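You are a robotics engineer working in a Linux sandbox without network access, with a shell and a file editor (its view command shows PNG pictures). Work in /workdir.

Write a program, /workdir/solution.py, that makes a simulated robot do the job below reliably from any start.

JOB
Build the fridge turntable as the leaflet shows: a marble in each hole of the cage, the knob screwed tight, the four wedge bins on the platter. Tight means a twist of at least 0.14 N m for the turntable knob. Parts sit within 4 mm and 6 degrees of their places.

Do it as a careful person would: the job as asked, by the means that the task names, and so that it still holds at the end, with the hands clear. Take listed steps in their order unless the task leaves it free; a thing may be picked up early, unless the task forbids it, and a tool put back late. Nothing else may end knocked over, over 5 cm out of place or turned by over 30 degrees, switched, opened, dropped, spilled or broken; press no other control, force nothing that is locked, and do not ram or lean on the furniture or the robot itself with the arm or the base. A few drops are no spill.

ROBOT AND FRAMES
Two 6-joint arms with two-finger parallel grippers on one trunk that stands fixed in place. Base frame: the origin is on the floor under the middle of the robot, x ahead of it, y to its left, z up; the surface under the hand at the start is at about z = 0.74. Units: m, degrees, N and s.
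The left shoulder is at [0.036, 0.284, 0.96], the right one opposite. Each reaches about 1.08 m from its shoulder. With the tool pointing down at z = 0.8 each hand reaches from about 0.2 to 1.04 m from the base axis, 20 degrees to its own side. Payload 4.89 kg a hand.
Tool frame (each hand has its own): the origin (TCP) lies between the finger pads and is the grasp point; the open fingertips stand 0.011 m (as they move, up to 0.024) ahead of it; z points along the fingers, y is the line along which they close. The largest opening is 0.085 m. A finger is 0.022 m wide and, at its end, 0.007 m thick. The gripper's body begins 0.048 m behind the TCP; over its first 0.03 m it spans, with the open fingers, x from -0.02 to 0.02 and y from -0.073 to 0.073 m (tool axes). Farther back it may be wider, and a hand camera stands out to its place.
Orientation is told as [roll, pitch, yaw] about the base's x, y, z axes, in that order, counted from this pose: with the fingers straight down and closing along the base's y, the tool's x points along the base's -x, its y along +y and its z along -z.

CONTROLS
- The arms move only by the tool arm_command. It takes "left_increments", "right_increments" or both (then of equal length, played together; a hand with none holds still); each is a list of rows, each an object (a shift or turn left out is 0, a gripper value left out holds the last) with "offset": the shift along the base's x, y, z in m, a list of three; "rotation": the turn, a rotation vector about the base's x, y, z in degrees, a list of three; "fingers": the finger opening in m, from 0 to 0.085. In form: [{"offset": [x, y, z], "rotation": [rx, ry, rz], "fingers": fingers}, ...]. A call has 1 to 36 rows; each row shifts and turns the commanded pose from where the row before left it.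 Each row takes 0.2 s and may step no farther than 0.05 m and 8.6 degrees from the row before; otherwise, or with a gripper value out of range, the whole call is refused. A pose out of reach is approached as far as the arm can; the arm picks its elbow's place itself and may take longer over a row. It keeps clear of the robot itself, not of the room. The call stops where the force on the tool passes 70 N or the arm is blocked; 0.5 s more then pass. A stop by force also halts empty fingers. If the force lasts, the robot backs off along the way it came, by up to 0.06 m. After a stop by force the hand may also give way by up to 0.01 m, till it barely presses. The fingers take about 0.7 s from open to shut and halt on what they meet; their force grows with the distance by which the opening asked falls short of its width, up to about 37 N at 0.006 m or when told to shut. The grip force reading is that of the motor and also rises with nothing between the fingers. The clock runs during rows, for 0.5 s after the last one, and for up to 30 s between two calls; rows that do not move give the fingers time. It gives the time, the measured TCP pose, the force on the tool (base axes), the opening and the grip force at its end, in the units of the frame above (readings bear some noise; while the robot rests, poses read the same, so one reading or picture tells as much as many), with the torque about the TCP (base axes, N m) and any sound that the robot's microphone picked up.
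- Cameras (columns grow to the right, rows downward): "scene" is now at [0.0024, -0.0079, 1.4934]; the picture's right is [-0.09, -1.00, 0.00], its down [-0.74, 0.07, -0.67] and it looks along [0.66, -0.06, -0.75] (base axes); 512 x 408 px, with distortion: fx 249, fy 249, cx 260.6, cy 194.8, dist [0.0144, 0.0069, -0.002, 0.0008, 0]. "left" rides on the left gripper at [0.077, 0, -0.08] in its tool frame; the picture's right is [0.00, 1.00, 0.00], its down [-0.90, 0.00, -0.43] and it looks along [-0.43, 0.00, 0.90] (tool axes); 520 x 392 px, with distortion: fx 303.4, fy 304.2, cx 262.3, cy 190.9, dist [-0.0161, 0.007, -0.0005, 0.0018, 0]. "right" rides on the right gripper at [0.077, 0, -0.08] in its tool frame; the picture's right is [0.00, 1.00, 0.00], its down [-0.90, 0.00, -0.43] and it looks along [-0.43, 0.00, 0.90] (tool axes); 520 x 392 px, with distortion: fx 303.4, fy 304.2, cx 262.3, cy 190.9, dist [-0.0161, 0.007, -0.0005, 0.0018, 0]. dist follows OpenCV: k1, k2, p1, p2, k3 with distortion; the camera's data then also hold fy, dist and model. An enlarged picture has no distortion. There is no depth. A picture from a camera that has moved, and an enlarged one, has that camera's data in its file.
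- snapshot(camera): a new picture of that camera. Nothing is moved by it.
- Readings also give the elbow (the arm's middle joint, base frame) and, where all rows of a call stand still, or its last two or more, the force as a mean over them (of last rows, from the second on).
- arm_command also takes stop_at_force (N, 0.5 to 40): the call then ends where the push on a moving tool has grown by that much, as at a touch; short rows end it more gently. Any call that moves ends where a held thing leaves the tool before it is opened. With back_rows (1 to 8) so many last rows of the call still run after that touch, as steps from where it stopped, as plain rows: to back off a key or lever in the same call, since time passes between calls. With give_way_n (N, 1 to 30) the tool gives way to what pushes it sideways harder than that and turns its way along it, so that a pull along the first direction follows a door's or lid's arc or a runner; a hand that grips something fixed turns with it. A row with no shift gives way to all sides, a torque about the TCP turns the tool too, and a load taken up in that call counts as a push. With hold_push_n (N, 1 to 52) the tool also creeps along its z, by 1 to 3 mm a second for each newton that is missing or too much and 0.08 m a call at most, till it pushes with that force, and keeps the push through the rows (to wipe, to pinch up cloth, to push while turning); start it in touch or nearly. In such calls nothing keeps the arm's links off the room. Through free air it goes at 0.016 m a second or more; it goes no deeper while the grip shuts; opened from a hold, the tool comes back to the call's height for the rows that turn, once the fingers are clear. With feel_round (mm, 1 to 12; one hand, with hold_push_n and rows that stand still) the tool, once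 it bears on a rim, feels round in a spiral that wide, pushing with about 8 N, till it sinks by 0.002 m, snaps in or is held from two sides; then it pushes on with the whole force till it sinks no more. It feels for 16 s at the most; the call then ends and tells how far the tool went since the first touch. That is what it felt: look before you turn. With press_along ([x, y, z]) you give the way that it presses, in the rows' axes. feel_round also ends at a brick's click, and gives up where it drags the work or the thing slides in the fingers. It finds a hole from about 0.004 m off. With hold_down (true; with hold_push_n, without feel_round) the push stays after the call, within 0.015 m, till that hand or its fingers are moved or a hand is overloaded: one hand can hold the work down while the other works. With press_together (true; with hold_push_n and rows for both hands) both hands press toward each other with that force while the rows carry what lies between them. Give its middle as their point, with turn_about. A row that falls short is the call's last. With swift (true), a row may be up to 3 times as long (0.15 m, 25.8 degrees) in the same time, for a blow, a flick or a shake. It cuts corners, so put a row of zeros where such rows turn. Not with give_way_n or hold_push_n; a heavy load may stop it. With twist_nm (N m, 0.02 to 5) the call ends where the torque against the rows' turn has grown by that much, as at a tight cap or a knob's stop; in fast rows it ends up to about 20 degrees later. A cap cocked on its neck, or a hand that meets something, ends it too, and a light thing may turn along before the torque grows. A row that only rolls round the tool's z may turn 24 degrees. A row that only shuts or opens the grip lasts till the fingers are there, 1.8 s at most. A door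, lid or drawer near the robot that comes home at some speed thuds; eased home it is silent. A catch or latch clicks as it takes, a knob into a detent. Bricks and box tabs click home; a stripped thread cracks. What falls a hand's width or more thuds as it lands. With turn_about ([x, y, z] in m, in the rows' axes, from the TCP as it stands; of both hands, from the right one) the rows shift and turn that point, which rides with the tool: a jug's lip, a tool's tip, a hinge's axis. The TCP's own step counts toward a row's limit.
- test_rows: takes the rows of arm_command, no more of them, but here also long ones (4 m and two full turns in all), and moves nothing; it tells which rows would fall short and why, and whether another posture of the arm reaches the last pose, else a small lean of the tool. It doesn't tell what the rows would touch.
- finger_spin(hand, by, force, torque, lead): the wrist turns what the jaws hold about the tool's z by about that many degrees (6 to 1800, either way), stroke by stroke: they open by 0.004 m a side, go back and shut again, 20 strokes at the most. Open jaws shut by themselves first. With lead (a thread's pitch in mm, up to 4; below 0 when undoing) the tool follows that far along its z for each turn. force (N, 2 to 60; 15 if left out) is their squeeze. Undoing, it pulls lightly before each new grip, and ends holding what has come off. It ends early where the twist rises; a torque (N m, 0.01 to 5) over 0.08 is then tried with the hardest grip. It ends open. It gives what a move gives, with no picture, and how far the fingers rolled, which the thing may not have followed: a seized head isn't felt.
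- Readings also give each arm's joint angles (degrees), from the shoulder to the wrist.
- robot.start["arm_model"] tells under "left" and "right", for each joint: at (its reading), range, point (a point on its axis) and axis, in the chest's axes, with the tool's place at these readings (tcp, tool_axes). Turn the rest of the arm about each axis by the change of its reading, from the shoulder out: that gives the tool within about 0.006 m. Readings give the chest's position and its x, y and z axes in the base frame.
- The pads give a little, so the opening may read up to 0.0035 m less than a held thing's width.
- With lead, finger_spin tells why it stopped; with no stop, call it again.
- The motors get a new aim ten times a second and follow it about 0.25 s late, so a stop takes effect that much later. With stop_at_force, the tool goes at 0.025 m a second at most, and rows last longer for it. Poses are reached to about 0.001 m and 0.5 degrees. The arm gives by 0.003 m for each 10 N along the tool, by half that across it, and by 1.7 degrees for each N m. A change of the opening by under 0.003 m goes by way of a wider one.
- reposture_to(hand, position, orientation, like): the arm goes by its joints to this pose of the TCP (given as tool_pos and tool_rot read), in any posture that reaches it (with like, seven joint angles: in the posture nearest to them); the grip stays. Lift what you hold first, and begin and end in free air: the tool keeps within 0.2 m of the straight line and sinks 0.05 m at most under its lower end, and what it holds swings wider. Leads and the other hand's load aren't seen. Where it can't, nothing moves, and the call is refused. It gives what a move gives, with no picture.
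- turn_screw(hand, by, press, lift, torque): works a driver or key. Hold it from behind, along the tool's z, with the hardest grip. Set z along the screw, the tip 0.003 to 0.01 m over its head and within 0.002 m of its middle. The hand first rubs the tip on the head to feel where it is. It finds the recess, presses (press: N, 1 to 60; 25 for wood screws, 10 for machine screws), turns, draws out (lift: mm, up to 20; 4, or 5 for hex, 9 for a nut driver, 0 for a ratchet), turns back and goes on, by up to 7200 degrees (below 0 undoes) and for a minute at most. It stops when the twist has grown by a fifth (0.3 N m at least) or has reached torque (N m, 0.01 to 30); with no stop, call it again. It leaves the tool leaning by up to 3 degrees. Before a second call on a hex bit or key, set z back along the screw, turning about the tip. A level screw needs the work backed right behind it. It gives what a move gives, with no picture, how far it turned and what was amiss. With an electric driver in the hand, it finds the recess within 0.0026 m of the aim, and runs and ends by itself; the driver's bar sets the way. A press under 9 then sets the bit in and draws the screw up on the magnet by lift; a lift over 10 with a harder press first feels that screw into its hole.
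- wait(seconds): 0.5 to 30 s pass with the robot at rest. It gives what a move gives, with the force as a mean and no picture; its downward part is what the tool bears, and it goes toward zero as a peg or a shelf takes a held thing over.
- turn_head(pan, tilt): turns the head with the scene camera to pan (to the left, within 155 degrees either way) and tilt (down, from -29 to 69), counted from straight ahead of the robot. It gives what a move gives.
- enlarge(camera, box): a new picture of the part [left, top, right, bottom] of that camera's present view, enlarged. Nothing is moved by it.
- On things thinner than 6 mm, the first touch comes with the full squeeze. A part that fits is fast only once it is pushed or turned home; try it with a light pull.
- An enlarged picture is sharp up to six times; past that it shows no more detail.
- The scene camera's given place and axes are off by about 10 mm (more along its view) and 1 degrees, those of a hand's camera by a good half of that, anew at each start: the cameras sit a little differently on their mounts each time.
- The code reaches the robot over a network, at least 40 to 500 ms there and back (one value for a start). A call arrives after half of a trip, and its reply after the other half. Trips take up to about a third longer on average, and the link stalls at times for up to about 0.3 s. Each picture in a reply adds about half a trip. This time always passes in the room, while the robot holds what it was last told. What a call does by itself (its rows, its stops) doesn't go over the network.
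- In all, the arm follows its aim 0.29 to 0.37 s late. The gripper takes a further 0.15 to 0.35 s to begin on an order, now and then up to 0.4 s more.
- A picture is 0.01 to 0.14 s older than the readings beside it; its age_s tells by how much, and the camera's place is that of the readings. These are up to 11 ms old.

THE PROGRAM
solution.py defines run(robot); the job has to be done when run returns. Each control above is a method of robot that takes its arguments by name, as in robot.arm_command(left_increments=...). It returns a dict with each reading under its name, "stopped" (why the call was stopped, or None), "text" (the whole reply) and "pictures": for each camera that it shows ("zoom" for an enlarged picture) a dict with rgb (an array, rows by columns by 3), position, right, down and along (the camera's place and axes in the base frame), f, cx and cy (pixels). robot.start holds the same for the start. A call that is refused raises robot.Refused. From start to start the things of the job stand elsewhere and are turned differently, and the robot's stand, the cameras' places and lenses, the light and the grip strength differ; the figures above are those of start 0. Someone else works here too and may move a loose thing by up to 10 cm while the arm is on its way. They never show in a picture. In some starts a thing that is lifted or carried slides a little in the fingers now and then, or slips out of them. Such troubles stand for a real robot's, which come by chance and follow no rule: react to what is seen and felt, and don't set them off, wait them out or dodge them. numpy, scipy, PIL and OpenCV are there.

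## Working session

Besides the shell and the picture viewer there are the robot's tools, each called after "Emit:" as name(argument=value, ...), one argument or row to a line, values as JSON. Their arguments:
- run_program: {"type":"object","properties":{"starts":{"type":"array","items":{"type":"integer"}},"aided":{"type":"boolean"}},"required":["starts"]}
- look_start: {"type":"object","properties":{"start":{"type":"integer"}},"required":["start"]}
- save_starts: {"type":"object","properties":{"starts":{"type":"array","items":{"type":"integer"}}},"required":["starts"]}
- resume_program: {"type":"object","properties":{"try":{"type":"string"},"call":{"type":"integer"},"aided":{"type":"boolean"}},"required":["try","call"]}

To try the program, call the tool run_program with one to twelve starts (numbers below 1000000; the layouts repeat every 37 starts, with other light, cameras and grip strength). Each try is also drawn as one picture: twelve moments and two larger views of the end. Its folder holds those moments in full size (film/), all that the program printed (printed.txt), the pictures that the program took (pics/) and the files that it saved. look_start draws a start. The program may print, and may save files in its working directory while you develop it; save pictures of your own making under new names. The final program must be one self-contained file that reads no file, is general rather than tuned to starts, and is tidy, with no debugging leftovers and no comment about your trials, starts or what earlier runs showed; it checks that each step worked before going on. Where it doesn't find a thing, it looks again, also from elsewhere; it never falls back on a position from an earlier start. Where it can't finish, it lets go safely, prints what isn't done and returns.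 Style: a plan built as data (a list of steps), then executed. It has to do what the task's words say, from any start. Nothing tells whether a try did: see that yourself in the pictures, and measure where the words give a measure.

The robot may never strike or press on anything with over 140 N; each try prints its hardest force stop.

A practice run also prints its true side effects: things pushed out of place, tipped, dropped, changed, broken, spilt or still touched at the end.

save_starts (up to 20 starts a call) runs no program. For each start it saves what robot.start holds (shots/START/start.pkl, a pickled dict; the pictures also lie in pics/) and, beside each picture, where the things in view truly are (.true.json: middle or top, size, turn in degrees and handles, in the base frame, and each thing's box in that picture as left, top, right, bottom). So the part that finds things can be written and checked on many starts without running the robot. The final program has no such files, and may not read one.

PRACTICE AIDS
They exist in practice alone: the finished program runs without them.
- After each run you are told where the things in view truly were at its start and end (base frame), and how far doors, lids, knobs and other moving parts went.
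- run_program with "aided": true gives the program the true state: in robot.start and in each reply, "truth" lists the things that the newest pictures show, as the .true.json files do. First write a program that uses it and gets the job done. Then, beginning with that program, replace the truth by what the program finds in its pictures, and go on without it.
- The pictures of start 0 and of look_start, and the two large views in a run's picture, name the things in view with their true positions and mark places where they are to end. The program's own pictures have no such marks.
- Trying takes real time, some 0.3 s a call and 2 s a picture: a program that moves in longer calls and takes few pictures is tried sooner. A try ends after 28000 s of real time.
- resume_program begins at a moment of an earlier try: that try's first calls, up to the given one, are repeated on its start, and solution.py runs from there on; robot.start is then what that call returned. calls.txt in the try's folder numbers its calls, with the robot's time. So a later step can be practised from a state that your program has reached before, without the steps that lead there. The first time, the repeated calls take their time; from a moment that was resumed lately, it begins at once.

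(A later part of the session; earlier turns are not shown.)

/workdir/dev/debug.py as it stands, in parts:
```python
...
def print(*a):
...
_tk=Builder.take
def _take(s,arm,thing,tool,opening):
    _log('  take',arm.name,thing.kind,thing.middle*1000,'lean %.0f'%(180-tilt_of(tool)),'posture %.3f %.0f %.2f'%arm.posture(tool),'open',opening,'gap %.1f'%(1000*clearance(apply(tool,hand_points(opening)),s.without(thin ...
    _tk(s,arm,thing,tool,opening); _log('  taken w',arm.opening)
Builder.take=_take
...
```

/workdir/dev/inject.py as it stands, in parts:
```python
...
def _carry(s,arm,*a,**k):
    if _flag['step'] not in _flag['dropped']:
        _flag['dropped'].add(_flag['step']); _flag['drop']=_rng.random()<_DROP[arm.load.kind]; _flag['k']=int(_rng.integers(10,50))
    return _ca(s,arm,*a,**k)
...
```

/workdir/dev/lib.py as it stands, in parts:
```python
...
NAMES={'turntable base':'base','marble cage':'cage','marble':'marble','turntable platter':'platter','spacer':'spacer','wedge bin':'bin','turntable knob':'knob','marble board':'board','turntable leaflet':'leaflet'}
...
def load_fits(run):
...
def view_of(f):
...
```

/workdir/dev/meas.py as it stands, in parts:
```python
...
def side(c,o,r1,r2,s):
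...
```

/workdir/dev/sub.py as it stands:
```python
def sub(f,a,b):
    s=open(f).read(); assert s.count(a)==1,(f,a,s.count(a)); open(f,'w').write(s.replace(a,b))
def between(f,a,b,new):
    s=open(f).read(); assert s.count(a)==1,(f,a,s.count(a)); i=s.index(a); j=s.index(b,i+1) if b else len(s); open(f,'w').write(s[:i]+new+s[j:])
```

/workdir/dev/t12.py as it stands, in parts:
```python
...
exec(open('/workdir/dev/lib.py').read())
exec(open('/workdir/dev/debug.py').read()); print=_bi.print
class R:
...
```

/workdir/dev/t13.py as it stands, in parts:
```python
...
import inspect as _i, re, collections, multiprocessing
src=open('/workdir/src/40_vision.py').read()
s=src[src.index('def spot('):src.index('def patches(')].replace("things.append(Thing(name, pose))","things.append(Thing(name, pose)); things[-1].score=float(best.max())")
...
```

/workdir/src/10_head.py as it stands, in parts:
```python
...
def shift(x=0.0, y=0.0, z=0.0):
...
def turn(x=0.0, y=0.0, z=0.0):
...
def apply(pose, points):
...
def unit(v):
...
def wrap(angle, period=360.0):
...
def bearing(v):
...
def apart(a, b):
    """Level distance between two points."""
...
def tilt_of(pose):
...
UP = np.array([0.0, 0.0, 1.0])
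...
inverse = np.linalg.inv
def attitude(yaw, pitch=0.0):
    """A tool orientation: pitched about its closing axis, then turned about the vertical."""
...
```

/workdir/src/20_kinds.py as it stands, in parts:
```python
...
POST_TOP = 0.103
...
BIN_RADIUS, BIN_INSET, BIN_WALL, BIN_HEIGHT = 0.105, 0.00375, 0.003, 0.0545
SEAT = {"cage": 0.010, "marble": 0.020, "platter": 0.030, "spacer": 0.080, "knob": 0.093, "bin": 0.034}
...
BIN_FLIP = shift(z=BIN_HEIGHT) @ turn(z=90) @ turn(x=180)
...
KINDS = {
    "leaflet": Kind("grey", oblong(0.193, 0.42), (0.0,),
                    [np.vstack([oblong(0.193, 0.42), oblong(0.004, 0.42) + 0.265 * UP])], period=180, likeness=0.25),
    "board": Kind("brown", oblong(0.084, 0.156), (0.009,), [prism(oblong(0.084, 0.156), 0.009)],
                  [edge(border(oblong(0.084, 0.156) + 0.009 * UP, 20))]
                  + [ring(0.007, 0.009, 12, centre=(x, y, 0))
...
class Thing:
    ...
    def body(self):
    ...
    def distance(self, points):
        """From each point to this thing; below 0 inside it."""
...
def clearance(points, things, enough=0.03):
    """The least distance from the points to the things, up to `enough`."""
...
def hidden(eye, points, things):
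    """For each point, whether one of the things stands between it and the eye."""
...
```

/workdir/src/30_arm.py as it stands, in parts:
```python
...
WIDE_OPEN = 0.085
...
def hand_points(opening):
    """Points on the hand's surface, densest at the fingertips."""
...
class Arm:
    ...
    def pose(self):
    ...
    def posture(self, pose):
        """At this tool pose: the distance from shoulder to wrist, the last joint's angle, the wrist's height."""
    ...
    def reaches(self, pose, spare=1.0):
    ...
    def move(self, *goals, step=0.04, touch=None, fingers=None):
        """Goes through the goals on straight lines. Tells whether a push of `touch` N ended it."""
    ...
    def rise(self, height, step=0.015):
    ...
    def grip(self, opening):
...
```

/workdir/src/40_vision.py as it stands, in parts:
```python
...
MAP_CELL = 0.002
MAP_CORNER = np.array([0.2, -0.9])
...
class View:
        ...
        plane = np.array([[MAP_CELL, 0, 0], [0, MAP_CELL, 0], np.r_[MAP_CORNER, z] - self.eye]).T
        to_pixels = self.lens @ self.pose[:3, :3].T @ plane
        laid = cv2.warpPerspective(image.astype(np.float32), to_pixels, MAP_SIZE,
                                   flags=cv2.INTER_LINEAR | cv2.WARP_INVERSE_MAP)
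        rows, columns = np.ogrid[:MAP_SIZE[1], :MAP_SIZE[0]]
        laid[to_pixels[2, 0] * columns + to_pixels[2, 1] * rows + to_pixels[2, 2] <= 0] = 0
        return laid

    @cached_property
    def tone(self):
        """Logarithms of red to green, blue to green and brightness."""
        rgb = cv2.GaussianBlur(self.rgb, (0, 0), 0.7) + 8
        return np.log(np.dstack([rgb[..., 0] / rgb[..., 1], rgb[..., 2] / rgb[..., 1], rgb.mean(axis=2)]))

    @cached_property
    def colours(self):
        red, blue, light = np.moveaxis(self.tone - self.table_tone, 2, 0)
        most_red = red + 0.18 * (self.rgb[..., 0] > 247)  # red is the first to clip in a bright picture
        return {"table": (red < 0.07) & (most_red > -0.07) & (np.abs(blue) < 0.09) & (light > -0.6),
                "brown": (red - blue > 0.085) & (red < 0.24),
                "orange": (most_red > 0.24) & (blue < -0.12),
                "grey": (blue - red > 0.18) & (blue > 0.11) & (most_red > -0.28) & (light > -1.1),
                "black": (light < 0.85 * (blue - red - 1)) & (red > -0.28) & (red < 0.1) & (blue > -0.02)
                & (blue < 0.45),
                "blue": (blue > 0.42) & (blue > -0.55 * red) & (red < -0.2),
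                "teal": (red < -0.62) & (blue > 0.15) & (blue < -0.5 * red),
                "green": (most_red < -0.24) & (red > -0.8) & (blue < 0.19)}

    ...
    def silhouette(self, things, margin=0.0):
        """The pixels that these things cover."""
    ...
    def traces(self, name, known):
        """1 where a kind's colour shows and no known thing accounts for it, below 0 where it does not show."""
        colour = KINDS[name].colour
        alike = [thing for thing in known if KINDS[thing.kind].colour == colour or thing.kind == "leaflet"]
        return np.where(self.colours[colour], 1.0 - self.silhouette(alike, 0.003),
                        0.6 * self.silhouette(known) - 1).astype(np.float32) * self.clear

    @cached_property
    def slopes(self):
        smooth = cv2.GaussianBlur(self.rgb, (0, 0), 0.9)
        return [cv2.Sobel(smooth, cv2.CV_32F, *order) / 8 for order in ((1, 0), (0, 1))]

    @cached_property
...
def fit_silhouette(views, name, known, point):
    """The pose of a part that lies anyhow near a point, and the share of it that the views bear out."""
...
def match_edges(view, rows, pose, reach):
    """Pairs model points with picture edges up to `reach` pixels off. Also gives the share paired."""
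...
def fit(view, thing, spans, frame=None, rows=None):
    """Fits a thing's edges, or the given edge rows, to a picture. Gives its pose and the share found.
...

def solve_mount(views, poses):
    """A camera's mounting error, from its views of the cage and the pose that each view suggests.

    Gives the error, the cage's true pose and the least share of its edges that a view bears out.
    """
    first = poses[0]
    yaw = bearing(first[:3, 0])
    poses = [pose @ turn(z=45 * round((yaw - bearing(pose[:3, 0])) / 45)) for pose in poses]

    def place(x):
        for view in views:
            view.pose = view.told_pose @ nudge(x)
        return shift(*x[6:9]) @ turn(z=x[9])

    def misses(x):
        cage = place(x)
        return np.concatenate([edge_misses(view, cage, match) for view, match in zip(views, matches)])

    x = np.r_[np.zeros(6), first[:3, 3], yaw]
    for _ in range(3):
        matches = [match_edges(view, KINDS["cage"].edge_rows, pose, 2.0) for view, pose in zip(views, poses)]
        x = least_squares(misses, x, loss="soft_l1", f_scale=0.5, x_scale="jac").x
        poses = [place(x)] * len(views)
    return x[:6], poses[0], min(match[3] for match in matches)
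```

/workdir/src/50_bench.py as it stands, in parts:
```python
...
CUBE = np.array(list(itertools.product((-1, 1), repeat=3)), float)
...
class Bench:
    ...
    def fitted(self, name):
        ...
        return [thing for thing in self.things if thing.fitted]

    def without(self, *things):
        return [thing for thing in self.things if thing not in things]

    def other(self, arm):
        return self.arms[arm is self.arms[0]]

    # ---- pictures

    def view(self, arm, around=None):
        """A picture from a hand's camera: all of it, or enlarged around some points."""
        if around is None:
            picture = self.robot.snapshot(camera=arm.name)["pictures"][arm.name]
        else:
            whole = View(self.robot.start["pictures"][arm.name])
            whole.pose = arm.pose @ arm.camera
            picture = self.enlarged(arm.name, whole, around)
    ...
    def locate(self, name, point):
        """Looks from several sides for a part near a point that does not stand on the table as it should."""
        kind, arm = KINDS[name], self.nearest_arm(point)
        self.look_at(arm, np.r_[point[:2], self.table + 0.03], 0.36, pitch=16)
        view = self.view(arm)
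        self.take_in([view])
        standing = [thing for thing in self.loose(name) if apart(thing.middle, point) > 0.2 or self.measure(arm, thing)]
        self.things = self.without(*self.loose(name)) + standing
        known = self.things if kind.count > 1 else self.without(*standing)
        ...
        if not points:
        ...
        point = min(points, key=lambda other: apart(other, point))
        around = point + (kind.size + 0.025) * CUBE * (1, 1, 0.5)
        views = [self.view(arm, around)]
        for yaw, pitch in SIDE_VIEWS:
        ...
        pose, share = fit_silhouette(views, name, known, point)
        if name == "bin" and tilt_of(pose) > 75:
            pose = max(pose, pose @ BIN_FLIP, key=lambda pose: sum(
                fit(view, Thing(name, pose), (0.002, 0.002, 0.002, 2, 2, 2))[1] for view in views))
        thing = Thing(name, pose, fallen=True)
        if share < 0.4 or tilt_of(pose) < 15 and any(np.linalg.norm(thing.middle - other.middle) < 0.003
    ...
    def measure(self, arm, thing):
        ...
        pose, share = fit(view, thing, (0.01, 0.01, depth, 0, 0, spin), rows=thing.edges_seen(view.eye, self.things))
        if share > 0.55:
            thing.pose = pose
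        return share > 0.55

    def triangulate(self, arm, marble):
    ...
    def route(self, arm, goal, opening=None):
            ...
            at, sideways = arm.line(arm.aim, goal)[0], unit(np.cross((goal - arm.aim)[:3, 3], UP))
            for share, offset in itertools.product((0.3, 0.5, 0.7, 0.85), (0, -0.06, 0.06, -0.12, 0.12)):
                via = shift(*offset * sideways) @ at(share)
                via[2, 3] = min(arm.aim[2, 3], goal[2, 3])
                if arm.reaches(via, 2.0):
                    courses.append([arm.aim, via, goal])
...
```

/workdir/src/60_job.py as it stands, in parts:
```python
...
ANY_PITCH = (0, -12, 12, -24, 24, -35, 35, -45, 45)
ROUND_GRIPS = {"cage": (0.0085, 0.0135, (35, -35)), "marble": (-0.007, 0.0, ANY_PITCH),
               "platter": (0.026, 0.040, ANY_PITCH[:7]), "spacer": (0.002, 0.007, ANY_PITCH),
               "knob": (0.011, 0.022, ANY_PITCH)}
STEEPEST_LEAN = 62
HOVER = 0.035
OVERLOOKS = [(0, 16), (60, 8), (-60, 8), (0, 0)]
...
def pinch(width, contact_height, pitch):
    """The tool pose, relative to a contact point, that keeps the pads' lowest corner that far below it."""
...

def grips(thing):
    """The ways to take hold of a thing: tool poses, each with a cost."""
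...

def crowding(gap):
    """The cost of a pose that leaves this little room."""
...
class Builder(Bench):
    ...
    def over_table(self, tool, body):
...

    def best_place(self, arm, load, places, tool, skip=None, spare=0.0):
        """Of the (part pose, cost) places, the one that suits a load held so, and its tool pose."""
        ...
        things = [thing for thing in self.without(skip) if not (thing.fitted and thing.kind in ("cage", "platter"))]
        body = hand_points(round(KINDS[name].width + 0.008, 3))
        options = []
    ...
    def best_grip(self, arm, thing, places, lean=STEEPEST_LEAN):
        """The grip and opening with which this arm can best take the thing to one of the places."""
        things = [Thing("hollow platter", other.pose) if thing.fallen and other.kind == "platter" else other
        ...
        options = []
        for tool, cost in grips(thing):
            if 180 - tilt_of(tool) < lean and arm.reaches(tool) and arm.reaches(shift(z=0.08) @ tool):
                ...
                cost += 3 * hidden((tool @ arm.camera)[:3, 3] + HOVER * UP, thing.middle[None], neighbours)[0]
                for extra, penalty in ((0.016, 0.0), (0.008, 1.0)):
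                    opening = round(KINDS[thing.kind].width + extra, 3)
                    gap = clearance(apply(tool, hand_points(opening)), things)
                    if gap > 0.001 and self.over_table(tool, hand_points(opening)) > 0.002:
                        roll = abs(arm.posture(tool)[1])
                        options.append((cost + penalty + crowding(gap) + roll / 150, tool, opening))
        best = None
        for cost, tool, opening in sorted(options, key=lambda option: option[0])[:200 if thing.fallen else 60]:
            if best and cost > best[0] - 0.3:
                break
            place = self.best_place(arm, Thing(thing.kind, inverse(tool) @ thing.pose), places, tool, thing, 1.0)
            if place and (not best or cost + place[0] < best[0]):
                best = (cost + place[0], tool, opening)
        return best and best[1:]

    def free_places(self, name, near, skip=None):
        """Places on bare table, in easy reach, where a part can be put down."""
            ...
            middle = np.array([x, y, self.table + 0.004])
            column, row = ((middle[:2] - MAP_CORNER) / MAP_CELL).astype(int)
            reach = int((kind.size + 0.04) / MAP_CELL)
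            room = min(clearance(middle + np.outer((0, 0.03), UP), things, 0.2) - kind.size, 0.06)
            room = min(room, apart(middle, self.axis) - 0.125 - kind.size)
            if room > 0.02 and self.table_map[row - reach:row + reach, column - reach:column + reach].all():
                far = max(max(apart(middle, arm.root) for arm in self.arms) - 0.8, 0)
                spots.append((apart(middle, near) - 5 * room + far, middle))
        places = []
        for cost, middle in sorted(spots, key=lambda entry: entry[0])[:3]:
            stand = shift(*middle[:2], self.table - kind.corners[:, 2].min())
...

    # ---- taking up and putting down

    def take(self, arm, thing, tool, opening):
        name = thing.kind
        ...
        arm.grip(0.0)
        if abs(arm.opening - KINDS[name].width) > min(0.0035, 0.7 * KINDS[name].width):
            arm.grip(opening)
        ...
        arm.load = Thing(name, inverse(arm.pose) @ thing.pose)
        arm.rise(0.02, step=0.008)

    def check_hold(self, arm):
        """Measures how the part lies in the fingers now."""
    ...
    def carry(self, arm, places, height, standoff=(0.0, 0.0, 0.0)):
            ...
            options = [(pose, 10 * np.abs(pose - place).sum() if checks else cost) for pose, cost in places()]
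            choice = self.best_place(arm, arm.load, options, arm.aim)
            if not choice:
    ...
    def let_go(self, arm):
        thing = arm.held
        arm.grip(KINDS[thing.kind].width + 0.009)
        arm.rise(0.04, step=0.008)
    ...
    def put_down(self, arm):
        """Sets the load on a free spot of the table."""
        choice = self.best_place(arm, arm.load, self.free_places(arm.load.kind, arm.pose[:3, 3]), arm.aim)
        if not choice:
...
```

View /workdir/view/a.png

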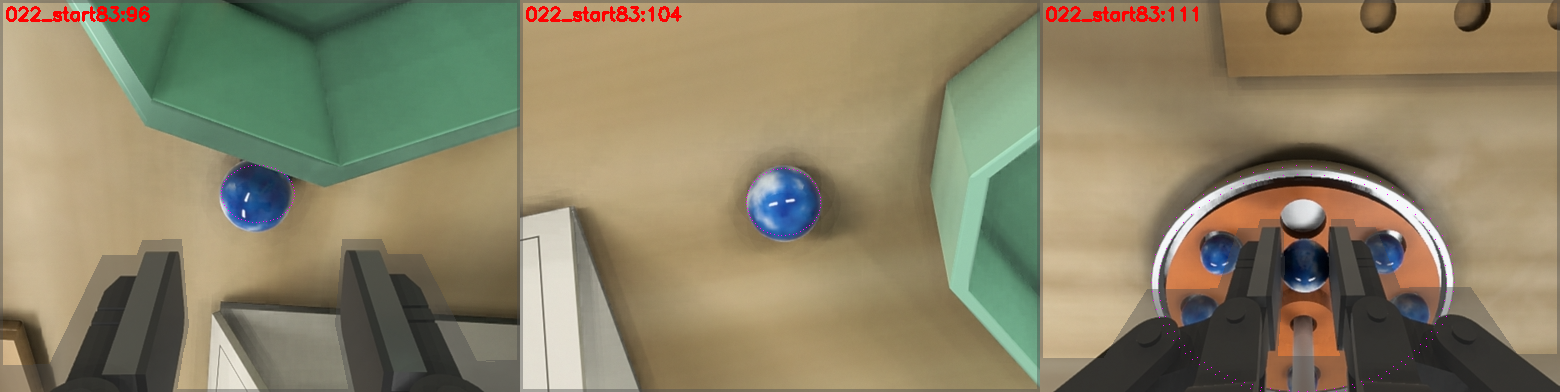

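```bash
cd /workdir && cp -r src dev/src_022 && python3 - <<'E'
exec(open('dev/sub.py').read())
f='src/40_vision.py'
sub(f,'''                "green": (most_red < -0.24) & (red > -0.8) & (blue < 0.19)}''','''                "green": (most_red < -0.24) & (red > -0.8) & (blue < 0.19),
                "cool": most_red < -0.26}''')
between(f,'        colour = KINDS[name].colour\n        alike','    @cached_property\n    def slopes','''        colour = KINDS[name].colour
        shown = self.colours[colour]
        if name == "knob":  # its gloss makes it paler or greener in places
            others = self.silhouette([thing for thing in known if thing.kind in ("bin", "marble")], 0.005)
            shown = ndimage.binary_propagation(shown, mask=self.colours["cool"] & (others == 0))
        alike = [thing for thing in known if KINDS[thing.kind].colour == colour or thing.kind == "leaflet"]
        return np.where(ndimage.binary_fill_holes(shown), 1.0 - self.silhouette(alike, 0.003),
                        0.6 * self.silhouette(known) - 1).astype(np.float32) * self.clear

''')
f='src/50_bench.py'
sub(f,'''        if share > 0.55:
            thing.pose = pose
        return share > 0.55
''','''        if share < (0.4 if name == "marble" else 0.55):
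            return False
        thing.pose = pose
        return True
''')
f='src/60_job.py'
sub(f,'''STEEPEST_LEAN = 62
''','''STEEP_PITCH = (-58, 58)
STEEPEST_LEAN = 62
# The turns about its own axis in which a part can lie on its side.
LYING_YAWS = {"knob": range(0, 360, 30), "spacer": range(0, 360, 30), "bin": (0, 270)}
''')
between(f,'def grips(thing):','def crowding','''def usual_sites(thing):
    """Where a part is pinched: frames with y along the pinch, the pads' depth below them, widths and costs."""
    width = KINDS[thing.kind].width
    if thing.kind != "bin":
        lowest, contact, _ = ROUND_GRIPS[thing.kind]
        return [(thing.pose @ shift(z=contact) @ turn(z=yaw), contact - lowest, width, 0.0)
                for yaw in range(0, 360, 12)]
    wall = BIN_INSET + BIN_WALL / 2
    walls = [(turn(z=angle - 90) @ shift(y=BIN_RADIUS - BIN_WALL / 2), abs(angle - 45) / 20) for angle in (45, 30, 60)]
    walls += [(shift(0.058, wall), 2.0), (shift(wall, 0.058) @ turn(z=90), 2.0)]
    return [(thing.pose @ site @ shift(z=BIN_HEIGHT - 0.011) @ turn(z=yaw), 0.015, width, cost)
            for site, cost in walls for yaw in (0, 180)]


def makeshift_sites(thing):
    """Further sites on a fallen part: near its top, wherever two of its sides nearly face each other."""
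    planes = ConvexHull(thing.body).equations

    def way_out(frame, direction):
        slopes = planes[:, :3] @ frame[:3, :3] @ direction
        nearness = -slopes / (planes @ frame[:, 3])
        return 1 / nearness.max(), slopes[nearness.argmax()]

    along_axis = turn(z=bearing(thing.pose[:3, 2]) - 90) @ turn(x=90 - tilt_of(thing.pose))
    frames = [turn(z=yaw) for yaw in range(0, 360, 12)] + [along_axis, along_axis @ turn(z=180)]
    for frame, aside, under_top in itertools.product(frames, (0, -0.33, 0.33), (0.016, 0.009)):
        site = shift(*thing.middle) @ frame @ shift(x=aside * KINDS[thing.kind].size)
        site = site @ shift(z=max(way_out(site, UP)[0] - under_top, 0))
        (left, right), squareness = zip(way_out(site, (0, 1, 0)), way_out(site, (0, -1, 0)))
        if min(squareness) > 0.86 and 0.01 < left + right < 0.069:
            depth = min(site[2, 3] - thing.body[:, 2].min() - 0.002, 0.011)
            yield (site @ shift(y=(left - right) / 2), depth, left + right,
                   60 * (1 - min(squareness)) + 6 * abs(aside) + 0.03 / under_top)


def grips(thing):
    """The ways to take hold of a thing: tool poses, each with the width held and a cost."""
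    sites = usual_sites(thing)
    pitches = ROUND_GRIPS[thing.kind][2] if thing.kind in ROUND_GRIPS else ANY_PITCH
    if thing.fallen and thing.kind in LYING_YAWS:
        sites += makeshift_sites(thing)
        pitches += STEEP_PITCH
    for (site, depth, width, cost), pitch in itertools.product(sites, pitches):
        yield site @ pinch(width, depth, pitch), width, cost + abs(pitch - pitches[0]) / 20


''')
sub(f,'''    def best_place(self, arm, load, places, tool, skip=None, spare=0.0):''','''    def best_place(self, arm, load, places, tool, width, skip=None, spare=0.0):''')
sub(f,'''hand_points(round(KINDS[name].width + 0.008, 3))''','''hand_points(round(width + 0.008, 3))''')
sub(f,'''"""The grip and opening with which''','''"""The tool pose, width and opening with which''')
sub(f,'for tool, cost in grips(thing):','for tool, width, cost in grips(thing):')
sub(f,'opening = round(KINDS[thing.kind].width + extra, 3)','opening = round(width + extra, 3)')
sub(f,'roll / 150, tool, opening))','roll / 150, tool, width, opening))')
sub(f,'for cost, tool, opening in sorted(options, key=lambda option: option[0])[:200 if thing.fallen else 60]:','for cost, tool, width, opening in sorted(options, key=lambda option: option[0])[:200 if thing.fallen else 60]:')
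sub(f,'''            place = self.best_place(arm, Thing(thing.kind, inverse(tool) @ thing.pose), places, tool, thing, 1.0)''','''            load = Thing(thing.kind, inverse(tool) @ thing.pose)
            place = self.best_place(arm, load, places, tool, width, thing, 1.0)''')
sub(f,'best = (cost + place[0], tool, opening)','best = (cost + place[0], tool, width, opening)')
between(f,'        places = []\n        for cost, middle in sorted(spots','    # ---- taking up','''        stances = [(attitude(yaw) if name == "marble" else turn(z=yaw), (name == "bin") * abs(wrap(yaw - 135)) / 90)
                   for yaw in range(0, 360, 30)]
        # What cannot be stood up at once is first laid on its side, its top toward the robot.
        stances += [(turn(z=aim) @ turn(y=-90) @ turn(z=yaw), 20 + abs(aim) / 35)
                    for yaw in LYING_YAWS.get(name, ()) for aim in (0, -70, 70)]
        return [(shift(*(middle - apply(stance, kind.middle))[:2], self.table - apply(stance, kind.corners)[:, 2].min())
                 @ stance, cost + awkward)
                for cost, middle in sorted(spots, key=lambda entry: entry[0])[:3] for stance, awkward in stances]

''')
sub(f,'def take(self, arm, thing, tool, opening):','def take(self, arm, thing, tool, width, opening):')
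sub(f,'if abs(arm.opening - KINDS[name].width) > min(0.0035, 0.7 * KINDS[name].width):','if abs(arm.opening - width) > max(0.0028, 0.16 * width):')
sub(f,'''        arm.rise(0.02, step=0.008)

    def check_hold''','''        if self.fitted("platter") and thing.middle[2] < self.table + SEAT["platter"]:
            under = max(0.135 - apart(thing.middle, self.axis), 0)
            arm.move(shift(*under * unit(thing.middle - self.axis)) @ arm.aim, step=0.005)
        arm.rise(0.02, step=0.008)

    def check_hold''')
sub(f,'choice = self.best_place(arm, arm.load, options, arm.aim)','choice = self.best_place(arm, arm.load, options, arm.aim, arm.opening)')
sub(f,'''        choice = self.best_place(arm, arm.load, self.free_places(arm.load.kind, arm.pose[:3, 3]), arm.aim)''','''        places = self.free_places(arm.load.kind, arm.pose[:3, 3])
        choice = self.best_place(arm, arm.load, places, arm.aim, arm.opening)''')
sub(f,'arm.grip(KINDS[thing.kind].width + 0.009)','arm.grip(min(arm.opening + 0.0095, WIDE_OPEN))')
f='dev/debug.py'
sub(f,'def _take(s,arm,thing,tool,opening):','def _take(s,arm,thing,tool,width,opening):')
sub(f,'_tk(s,arm,thing,tool,opening)','_tk(s,arm,thing,tool,width,opening)')
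E
cat dev/t10.py | head -40; grep -h "taken w" runs/014_*/log.txt runs/022_*/log.txt | awk '{print $NF}' | sort | uniq -c | tr '\n' ' '; sed -n '/^\[106[0-9]\]/p' runs/022_start83/moves.txt | cut -c1-100
```

```text
exec(open('/workdir/dev/lib.py').read())
class R: start=pickle.load(open('/workdir/shots/8/start.pkl','rb'))
b=Builder(R); F=load_fits('013_start8')
b.learn_table(View(R.start['pictures']['scene']))
f=[f for f in F[:22] if f['name'] is None][-1]
X=(0.65,0.011)
loose=[Thing(k,p) for k,p in f['things'] if k!='base']
def route(name,places,h):
    for t in b.loose(name)[:3]:
        arm=b.nearest_arm(t.middle); g=b.best_grip(arm,t,places)
        if not g: print(name,'no grip'); continue
        b.things.remove(t); arm.aim=shift(z=.02)@g[0]; arm.load=Thing(name,inverse(g[0])@t.pose); arm.reading=dict(arm.reading); arm.reading[arm.name+'_width']=KINDS[name].width
        goal=shift(z=h)@b.best_place(arm,arm.load,places,arm.aim)[2]
        t0=time.time(); w=b.route(arm,goal); print(name,'%.1fs'%(time.time()-t0),[((p@arm.load.pose)[:3,3]*1000).round().astype(int).tolist() for p in w]); arm.load=None; b.things.append(t)
b.things=loose+[Thing('base',shift(*X,0.74),True)]
route('cage',b.post_places('cage'),.107)
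b.things=b.without(*b.loose('cage'))+[Thing('cage',shift(*X,0.75),True)]
route('marble',b.free_holes(),.025)
b.things=b.without(*b.loose('marble'))
route('platter',b.post_places('platter'),.087)
b.things=b.without(*b.loose('platter'))+[Thing('platter',shift(*X,0.77),True)]
route('spacer',b.post_places('spacer'),.037); route('bin',b.free_quarters(),.036)
rng=np.random.default_rng(1)
for name,tilt,where,z in (('spacer',90,(.8,-.15),.74),('spacer',0,(.69,-.02),.774),('spacer',0,(.735,-.01),.774),('spacer',90,(.69,-.03),.774),('knob',90,(.8,-.15),.74),('knob',180,(.8,-.15),.74),('knob',90,(.69,-.03),.774),('knob',180,(.69,-.03),.774),('bin',90,(.7,-.22),.74),('bin',47,(.7,-.22),.74)):
    out=[]; t0=time.time()
    for i in range(8):
        k=KINDS[name]; own=rng.choice([0,90,225]) if name=='bin' else 0
        pose=turn(z=i*45+10)@turn(x=tilt)@turn(z=own)@shift(*-k.middle); pose=shift(*where,z-apply(pose,k.corners)[:,2].min())@pose
        t=Thing(name,pose,fallen=True); keep=b.things; b.things=b.without(*b.loose('board'),*b.loose('spacer'),*b.loose('knob'))+[t]
        pl=b.free_places(name,t.middle,t); r='-'
        for arm in b.arms[::-1]:
            g=b.best_grip(arm,t,pl)
            if g: c=b.best_place(arm,Thing(name,inverse(g[0])@t.pose),pl,g[0],t); r='%s%.0f>%.0f/%.0f'%(arm.name[0],180-tilt_of(g[0]),180-tilt_of(c[2]),tilt_of(c[1])); break
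        out.append(('(%d)'%own if name=='bin' else '')+r); b.things=keep
    print(name,tilt,where,out,'%.1fs'%((time.time()-t0)/8))
      2 0.003      52 0.004      11 0.005      20 0.019     102 0.02       1 0.026      10 0.027       6 0.028       2 0.03       8 0.031       9 0.032      10 0.033       5 0.034      10 0.035      18 0.036 [1061] arm_command [1.0315, 0.3537, 0.8292] [-0.2, -35.2, -56.7] w0.02 J[-11.9, 73.1, 0.0, 28.9, 116
[1062] arm_command [1.0307, 0.3549, 0.8302] [-0.2, -35.3, -56.7] w0.02 J[-11.9, 72.8, 0.0, 29.4, 116
[1063] arm_command [1.0304, 0.3556, 0.7943] [-0.2, -35.3, -56.7] w0.02 J[-12.0, 75.0, 0.0, 30.2, 119
[1064] arm_command [1.0305, 0.3556, 0.7942] [-0.2, -35.2, -56.7] w0.0049 J[-12.0, 75.0, 0.0, 30.2, 1
[1065] arm_command [1.0308, 0.3555, 0.8139] [-0.2, -35.2, -56.7] w0.0049 J[-12.0, 73.8, 0.0, 29.7, 1
[1066] arm_command [0.5252, 0.1525, 0.9155] [5.6, -26.6, 55.8] w0.0049 J[27.3, 17.7, 0.0, 108.1, 122
[1067] arm_command [0.5173, 0.0082, 0.8967] [0.0, -35.2, 76.2] w0.0001 J[41.1, 34.2, 0.0, 84.1, 100.
[1068] wait [0.4411, -0.5798, 1.0787] [-0.4, -0.1, -19.8] w0.0853 J[-41.5, -13.3, 0.0, 111.1, 98.1, 
```

```bash
cd /workdir && cat > dev/t15.py <<'E'
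# refit all silhouettes of runs
exec(open('/workdir/dev/lib.py').read())
for run in sys.argv[2:]:
    F=load_fits(run); G=[]
    for k,f in enumerate(F):
        if f.get('who')==['sil','sil']:
            if G and G[-1][-1]==k-1 and len(G[-1])<4: G[-1].append(k)
            else: G.append([k])
    for g in G:
        fs=[F[k] for k in g]; n=fs[0]['name']
        if sys.argv[1]!='all' and n not in sys.argv[1]: continue
        V=[view_of(f) for f in fs]; t0=time.time()
        p,s=fit_silhouette(V,n,[Thing(*k) for k in fs[0]['known']],fs[0]['point'])
        c=KINDS[n].corners; m=apply(p,(c.min(0)+c.max(0))/2)
        T=[t for v in V for t in v.truth or [] if NAMES.get(t['name'])==n]; t=min(T,key=lambda t:np.linalg.norm(t['centre']-m)) if T else None
        print(run,g[0],n,'q %.2f tilt %.0f axis %.0f'%(s,tilt_of(p),bearing(p[:3,2])),t and ((m-t['centre'])*1000).round(1),t and t['tilt'],'%.0fs'%(time.time()-t0))
E
python3 dev/t15.py all 022_start74 022_start75 022_start83
```

```text
022_start74 137 knob q 0.83 tilt 93 axis 145 None None 7s
022_start74 150 knob q 0.83 tilt 93 axis 145 None None 6s
022_start74 163 knob q 0.83 tilt 93 axis 145 None None 6s
022_start74 176 knob q 0.83 tilt 93 axis 146 None None 7s
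022_start75 28 cage q 0.82 tilt 0 axis 29 [ 0.2  0.7 -1.2] 0 6s
022_start75 36 cage q 0.86 tilt 1 axis 19 [ 0.5  1.1 -1.4] 0 5s
022_start75 149 platter q 0.87 tilt 8 axis 117 [ 1.1  0.7 -0. ] 8 7s
022_start75 157 platter q 0.99 tilt 1 axis -27 [0.6 1.  0.2] 0 7s
022_start75 188 knob q 0.84 tilt 66 axis 20 [-2.   1.   0.2] 65 6s
022_start75 196 knob q 0.94 tilt 1 axis 18 [-1.   0.1 -1.9] 0 5s
022_start75 256 bin q 0.88 tilt 92 axis -116 [ 1.2  1.9 -1.5] 90 3s
022_start75 306 bin q 0.89 tilt 90 axis 79 [ 0.8  1.1 -1.6] 90 4s
022_start75 345 bin q 0.90 tilt 90 axis -101 [ 0.6  1.3 -1.4] 90 4s
022_start75 384 bin q 0.90 tilt 89 axis -101 [ 0.8  1.3 -1.6] 90 4s
022_start75 423 bin q 0.90 tilt 89 axis -101 [ 0.8  1.  -1.7] 90 3s
022_start75 466 bin q 0.90 tilt 91 axis 78 [ 0.8  0.9 -1.9] 90 3s
022_start83 132 spacer q 0.94 tilt 1 axis -134 [-0.5  0.7 -0.8] 0 3s
022_start83 154 knob q 0.65 tilt 100 axis 54 [-2.5 -1.   4.7] 63 5s
022_start83 162 knob q 0.93 tilt 178 axis 20 [-0.4  0.4  0.6] 180 4s
022_start83 170 knob q 0.93 tilt 179 axis -50 [-0.6  0.1  1. ] 180 4s
022_start83 184 knob q 0.93 tilt 179 axis -50 [-0.6  0.4  0.7] 180 4s
022_start83 192 knob q 0.94 tilt 179 axis 57 [-0.7  0.4  0.6] 180 5s
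022_start83 200 knob q 0.93 tilt 178 axis -26 [-0.2  0.7  1. ] 180 4s
022_start83 217 knob q 0.93 tilt 178 axis 127 [-0.4  0.6  0.5] 180 5s
022_start83 225 knob q 0.93 tilt 180 axis 98 None None 5s
022_start83 232 knob q 0.91 tilt 89 axis -7 [-0.8  0.1 -0.3] 92 5s
022_start83 325 bin q 0.75 tilt 12 axis -103 [ 0.9 -0.6 -2.1] 17 3s
022_start83 387 bin q 0.81 tilt 1 axis -177 [ 0.8  1.  -2.6] 180 3s
022_start83 412 bin q 0.80 tilt 1 axis 169 [ 0.9  1.1 -2.5] 180 3s
022_start83 437 bin q 0.80 tilt 0 axis -125 [ 1.1  1.3 -2.4] 180 3s
022_start83 462 bin q 0.81 tilt 0 axis -174 [ 0.9  1.3 -2.7] 180 3s
```

```bash
cd /workdir && python3 - <<'E'
exec(open('/workdir/dev/lib.py').read())
for run,ks in (('022_start75',(256,306,345,384)),('022_start83',(325,387,412))):
    F=load_fits(run)
    for k in ks:
        V=[view_of(f) for f in F[k:k+4]]; out=[]
        for pose in (F[k]['pose'],F[k]['pose']@BIN_FLIP):
            R=[fit(v,Thing('bin',pose),(0.003,0.003,0.003,4,4,4)) for v in V]
            out.append('tilt %.0f ax %.0f all %.2f inner %s'%(tilt_of(pose),bearing(pose[:3,2]),np.mean([r[1] for r in R]),[round(float(match_edges(v,KINDS['bin'].edges[-1],r[0],1.2)[3]),2) if unit(v.eye-apply(pose,KINDS['bin'].middle))@pose[:3,2]>0.3 else None for v,r in zip(V,R)]))
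        print(k,' | '.join(out))
E
```

```text
256 tilt 92 ax -116 all 0.71 inner [None, None, None, 0.5] | tilt 88 ax 64 all 0.65 inner [None, 0.51, None, None]
306 tilt 90 ax -101 all 0.70 inner [None, None, None, 0.34] | tilt 90 ax 79 all 0.72 inner [None, 0.69, None, None]
345 tilt 90 ax -101 all 0.71 inner [None, None, None, 0.31] | tilt 90 ax 79 all 0.72 inner [None, 0.71, None, None]
384 tilt 91 ax 79 all 0.74 inner [None, 0.71, None, None] | tilt 89 ax -101 all 0.71 inner [None, None, None, 0.41]
325 tilt 12 ax -103 all 0.81 inner [0.96, 0.79, 0.94, 0.88] | tilt 168 ax 77 all 0.67 inner [None, None, None, None]
387 tilt 1 ax -177 all 0.55 inner [0.0, 0.24, 0.24, 0.44] | tilt 179 ax 3 all 0.57 inner [None, None, None, None]
412 tilt 1 ax 169 all 0.55 inner [0.0, 0.24, 0.24, 0.44] | tilt 179 ax -11 all 0.61 inner [None, None, None, None]
```

```bash
cd /workdir && python3 - <<'E'
exec(open('dev/sub.py').read())
f='src/40_vision.py'
sub(f,'''def solve_mount(views, poses):''','''def opening_score(views, pose):
    """Tells a bin's open side from its bottom: above 0 if its inner rim shows where this pose has it."""
    thing = Thing("bin", pose)
    poses = {view: fit(view, thing, (0.003, 0.003, 0.003, 4, 4, 4))[0]
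             for view in views if unit(view.eye - thing.middle) @ pose[:3, 2] > 0.3}
    return sum(match_edges(view, KINDS["bin"].edges[-1], exact, 1.2)[3] - 0.5 for view, exact in poses.items())


def solve_mount(views, poses):''')
f='src/50_bench.py'
between(f,'        if name == "bin" and tilt_of(pose) > 75:','        thing = Thing(name, pose, fallen=True)','''        if name == "bin":
            pose = max(pose, pose @ BIN_FLIP, key=lambda pose: opening_score(views, pose))
''')
sub(f,'''        around = point + (kind.size + 0.025) * CUBE * (1, 1, 0.5)
''','''        while hidden(view.eye, point[None], known)[0] and point[2] < self.table + 0.05:
            point = point + 0.01 * unit(view.eye - point)
        around = point + (kind.size + 0.025) * CUBE * (1, 1, 0.5)
''')
sub(f,'''itertools.product((0.3, 0.5, 0.7, 0.85), (0, -0.06, 0.06, -0.12, 0.12)):''','''itertools.product((0.3, 0.55, 0.8, 1.0), (0, -0.06, 0.06, -0.13, 0.13, -0.2, 0.2)):''')
sub(f,'if arm.reaches(via, 2.0):','if arm.reaches(via, 2.0) and self.on_table(via[:3, 3], 0.08):')
sub(f,'''    # ---- pictures
''','''    def on_table(self, point, margin):
        (left, top), (right, bottom) = ((point[:2] + [[-margin], [margin]] - MAP_CORNER) / MAP_CELL).astype(int).clip(0)
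        return self.table_map[top:bottom + 1, left:right + 1].all()

    # ---- pictures
''')
f='src/60_job.py'
sub(f,'''            column, row = ((middle[:2] - MAP_CORNER) / MAP_CELL).astype(int)
            reach = int((kind.size + 0.04) / MAP_CELL)
''','')
sub(f,'self.table_map[row - reach:row + reach, column - reach:column + reach].all():','self.on_table(middle, kind.size + 0.04):')
f='dev/t10.py'
sub(f,'places,arm.aim)[2]','places,arm.aim,g[1])[2]')
sub(f,'pl,g[0],t);','pl,g[0],g[1],t);')
sub(f,"('knob',90,(.8,-.15),.74),","('spacer',0,(.65,-.09),.74),('knob',63,(.8,-.15),.74),('knob',63,(.65,-.115),.74),('knob',92,(.65,-.115),.74),('knob',63,(.705,-.055),.774),('bin',180,(.7,-.22),.74),('knob',90,(.8,-.15),.74),")
sub(f,"r='%s%.0f>%.0f/%.0f'%(arm.name[0],","r='w%.0f:%.0f>%.0f/%.0f'%(g[1]*1000,")
sub(f,"print(name,tilt,where,out,","print(name,tilt,where,' '.join(out),")
E
time timeout 570 python3 dev/t10.py
```

```text
real	9m31.008s
user	9m4.074s
sys	0m0.200s
```

```bash
cd /workdir && sed -i 's/for i in range(8):/for i in range(0,8,int(sys.argv[1])):/' dev/t10.py && (timeout 200 python3 -u dev/t10.py 4)
```

```text
cage 5.5s [[596, -222, 776], [554, -139, 777], [554, -139, 849], [650, 11, 857], [650, 11, 857]]
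marble 7.3s [[858, -10, 786], [635, -123, 786], [635, -123, 786], [592, 11, 790], [592, 11, 790]]
marble 3.3s [[868, -236, 786], [709, -276, 786], [709, -276, 786], [609, -30, 790], [609, -30, 790]]
marble 6.0s [[872, -288, 786], [623, -212, 786], [623, -212, 786], [592, 11, 790], [592, 11, 790]]
platter 4.2s [[574, 262, 860], [650, 11, 860], [650, 11, 857]]
bin 5.6s [[748, -479, 776], [619, -266, 776], [619, -266, 836], [650, 11, 836], [650, 11, 810]]
bin 3.7s [[991, 292, 812], [722, 31, 822], [722, 31, 846], [650, 11, 836], [650, 11, 810]]
bin 2.7s [[754, 312, 812], [728, 61, 812], [728, 61, 836], [650, 11, 836], [650, 11, 810]]
spacer 90 (0.8, -0.15) w28:45>45/0 w12:0>60/90 1.7s
spacer 0 (0.69, -0.02) w28:12>12/0 w28:12>12/0 3.0s
spacer 0 (0.735, -0.01) - - 5.0s
spacer 90 (0.69, -0.03) w28:58>33/0 w12:0>60/90 2.6s
```

```bash
cd /workdir && python3 - <<'E'
exec(open('dev/sub.py').read())
f='src/60_job.py'
between(f,'    def best_place(','    def free_places(','''    def best_place(self, arm, load, places, tool, width, skip=None, spare=0.0, limit=np.inf):
        """Of the (part pose, cost) places, the best for a load held so: its cost, the place and the tool pose."""
        things = [thing for thing in self.without(skip) if not (thing.fitted and thing.kind in ("cage", "platter"))]
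        body = hand_points(round(width + 0.008, 3))
        grasp = shift(*-load.origin) if load.kind == "marble" else inverse(load.pose)
        best = None
        for place, cost in sorted(places, key=lambda entry: entry[1]):
            if cost >= limit:
                break
            goal = place @ grasp
            lean = 180 - tilt_of(goal)
            above = shift(z=max(self.table + POST_TOP + 0.02 - place[2, 3], 0.03)) @ goal
            if (lean < STEEPEST_LEAN and arm.reaches(goal, spare) and arm.reaches(above, spare)
                    and self.over_table(goal, body) > -0.011):
                gap = clearance(apply(shift(z=0.006) @ goal, body), things)
                cost += crowding(2 * gap) + abs(arm.posture(goal)[1] - arm.posture(tool)[1]) / 150 + (lean / 55) ** 8
                if gap > 0.003 * spare and cost < limit:
                    best, limit = (cost, place, goal), cost
        return best

    def best_grip(self, arm, thing, places, lean=STEEPEST_LEAN):
        """The tool pose, width and opening with which this arm can best take the thing to one of the places."""
        things = [Thing("hollow platter", other.pose) if thing.fallen and other.kind == "platter" else other
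                  for other in self.without(thing)]
        neighbours = [other for other in things if other.distance(thing.middle) < 0.06 and not thing.fallen]
        options = []
        for tool, width, cost in grips(thing):
            if 180 - tilt_of(tool) < lean and arm.reaches(tool) and arm.reaches(shift(z=0.08) @ tool):
                cost += sum(3 for failed in self.failed_grips
                            if apart(failed[:3, 3], tool[:3, 3]) < 0.02 and abs(failed[:3, 1] @ tool[:3, 1]) > 0.85)
                cost += 3 * hidden((tool @ arm.camera)[:3, 3] + HOVER * UP, thing.middle[None], neighbours)[0]
                cost += abs(arm.posture(tool)[1]) / 150
                openings = []
                for opening, penalty in ((round(width + 0.016, 3), 0.0), (round(width + 0.008, 3), 1.0)):
                    gap = clearance(apply(tool, hand_points(opening)), things)
                    if gap > 0.001 and self.over_table(tool, hand_points(opening)) > 0.002:
                        openings.append((cost + penalty + crowding(gap), opening))
                options += [(total, tool, width, opening) for total, opening in sorted(openings)[:1]]
        best, limit = None, np.inf
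        for cost, tool, width, opening in sorted(options, key=lambda option: option[0])[:600 if thing.fallen else 60]:
            load = Thing(thing.kind, inverse(tool) @ thing.pose)
            place = self.best_place(arm, load, places, tool, width, thing, 1.0, limit - cost)
            if place:
                best, limit = (tool, width, opening), cost + place[0] - 0.2
        return best

''')
sub(f,'''        arm.rise(0.02, step=0.008)

    def check_hold''','''
    def check_hold''')
E
(timeout 550 python3 -u dev/t10.py 2)
```

```text
cage 3.6s [[596, -222, 776], [554, -139, 776], [554, -139, 860], [650, 11, 860], [650, 11, 857]]
marble 4.0s [[858, -10, 786], [635, -123, 786], [635, -123, 786], [592, 11, 790], [592, 11, 790]]
marble 5.7s [[868, -236, 786], [709, -276, 786], [709, -276, 786], [609, -30, 790], [609, -30, 790]]
marble 3.6s [[872, -288, 786], [623, -212, 786], [623, -212, 786], [592, 11, 790], [592, 11, 790]]
platter 2.2s [[574, 262, 860], [650, 11, 860], [650, 11, 857]]
bin 3.0s [[748, -479, 776], [619, -266, 776], [619, -266, 836], [650, 11, 836], [650, 11, 810]]
bin 5.0s [[991, 292, 812], [722, 31, 822], [722, 31, 846], [650, 11, 836], [650, 11, 810]]
bin 5.4s [[754, 312, 812], [728, 61, 812], [728, 61, 836], [650, 11, 836], [650, 11, 810]]
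spacer 90 (0.8, -0.15) w28:45>45/0 w12:0>30/90 w26:45>45/0 w28:45>45/0 1.2s
spacer 0 (0.69, -0.02) w28:12>12/0 w28:12>12/0 w28:12>12/0 w28:12>12/0 6.5s
spacer 0 (0.735, -0.01) - - - - 9.4s
spacer 90 (0.69, -0.03) w28:58>33/0 w12:0>30/90 w12:0>30/90 w12:0>0/90 2.3s
spacer 0 (0.65, -0.09) - - - - 12.3s
knob 63 (0.8, -0.15) w36:51>12/0 w36:19>45/0 w36:39>24/0 w36:39>24/0 0.6s
knob 63 (0.65, -0.115) w36:28>35/0 w30:27>30/90 w30:12>51/0 w30:29>12/90 1.6s
knob 92 (0.65, -0.115) w36:34>58/0 w30:12>18/90 w35:12>32/90 w30:12>12/90 1.9s
knob 63 (0.705, -0.055) w36:16>58/0 w36:23>45/0 w36:23>45/0 w34:12>51/0 1.5s
bin 180 (0.7, -0.22) (90)- (90)w64:45>51/90 (225)- (225)w64:45>52/90 0.1s
knob 90 (0.8, -0.15) w36:32>58/0 w30:0>30/90 w35:45>45/0 w36:32>58/0 1.0s
knob 180 (0.8, -0.15) w36:45>47/90 w36:45>47/90 w36:45>47/90 w36:45>47/90 1.9s
knob 90 (0.69, -0.03) w35:45>45/0 w38:35>58/0 w30:0>30/90 w30:0>0/90 2.3s
knob 180 (0.69, -0.03) w36:45>47/90 w36:45>47/90 w36:45>47/90 w36:45>47/90 3.2s
bin 90 (0.7, -0.22) (0)w4:60>45/0 (0)w4:45>45/0 (225)w4:60>45/0 (225)w4:53>58/0 0.6s
bin 47 (0.7, -0.22) (0)w4:47>0/0 (0)w4:47>0/0 (225)w4:47>0/0 (90)w4:47>0/0 0.2s
```

```bash
cd /workdir && python3 - <<'E'
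exec(open('dev/sub.py').read())
f='src/60_job.py'
sub(f,'0.01 < left + right < 0.069','0.01 < left + right < 0.074')
sub(f,'''                for opening, penalty in ((round(width + 0.016, 3), 0.0), (round(width + 0.008, 3), 1.0)):
''','''                for extra, penalty in ((0.016, 0.0), (0.008, 1.0)):
                    opening = min(round(width + extra, 3), WIDE_OPEN)
''')
sub('dev/inject.py','_rng.integers(10,50)','_rng.integers(5,30)')
sub('dev/inject.py','bin=0.6','bin=0.4')
E
./build.sh dev dev/inject.py && timeout 500 python3 dev/t12.py | tail -3
```

```text
1879 solution.py
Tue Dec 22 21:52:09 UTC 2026
left 19 {'stop_at_force': 4.0} [ 598.  -176.6  762. ] [  0. -24. -60.]
left 1 {} [ 598.  -176.6  762. ] [  0. -24. -60.]
left 9 {} [ 598.  -176.6  802. ] [  0. -24. -60.][0 0s]   things pic None lea(1020,-66) boa(792,0) bin(704,-420) bin(964,364) bin(510,-414) bin(776,238) kno(736,-190)
[0 0s]   patches spacer pic None [[677.0, -21.0], [544.0, 9.0]]
[0 0s]   SIL#1 spacer q 0.87 at [666.3 -12.6 806.4] tilt 78.0 yaw 58.2 ERR [-3.7  3.4 22.4] truetilt 21 yaw -94.0
[0 0s]   take left spacer [670. -16. 784.] lean 12 posture 0.604 -35 1.02 open 0.044 gap -9.9
[0 0s]   taken w 0.028
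```

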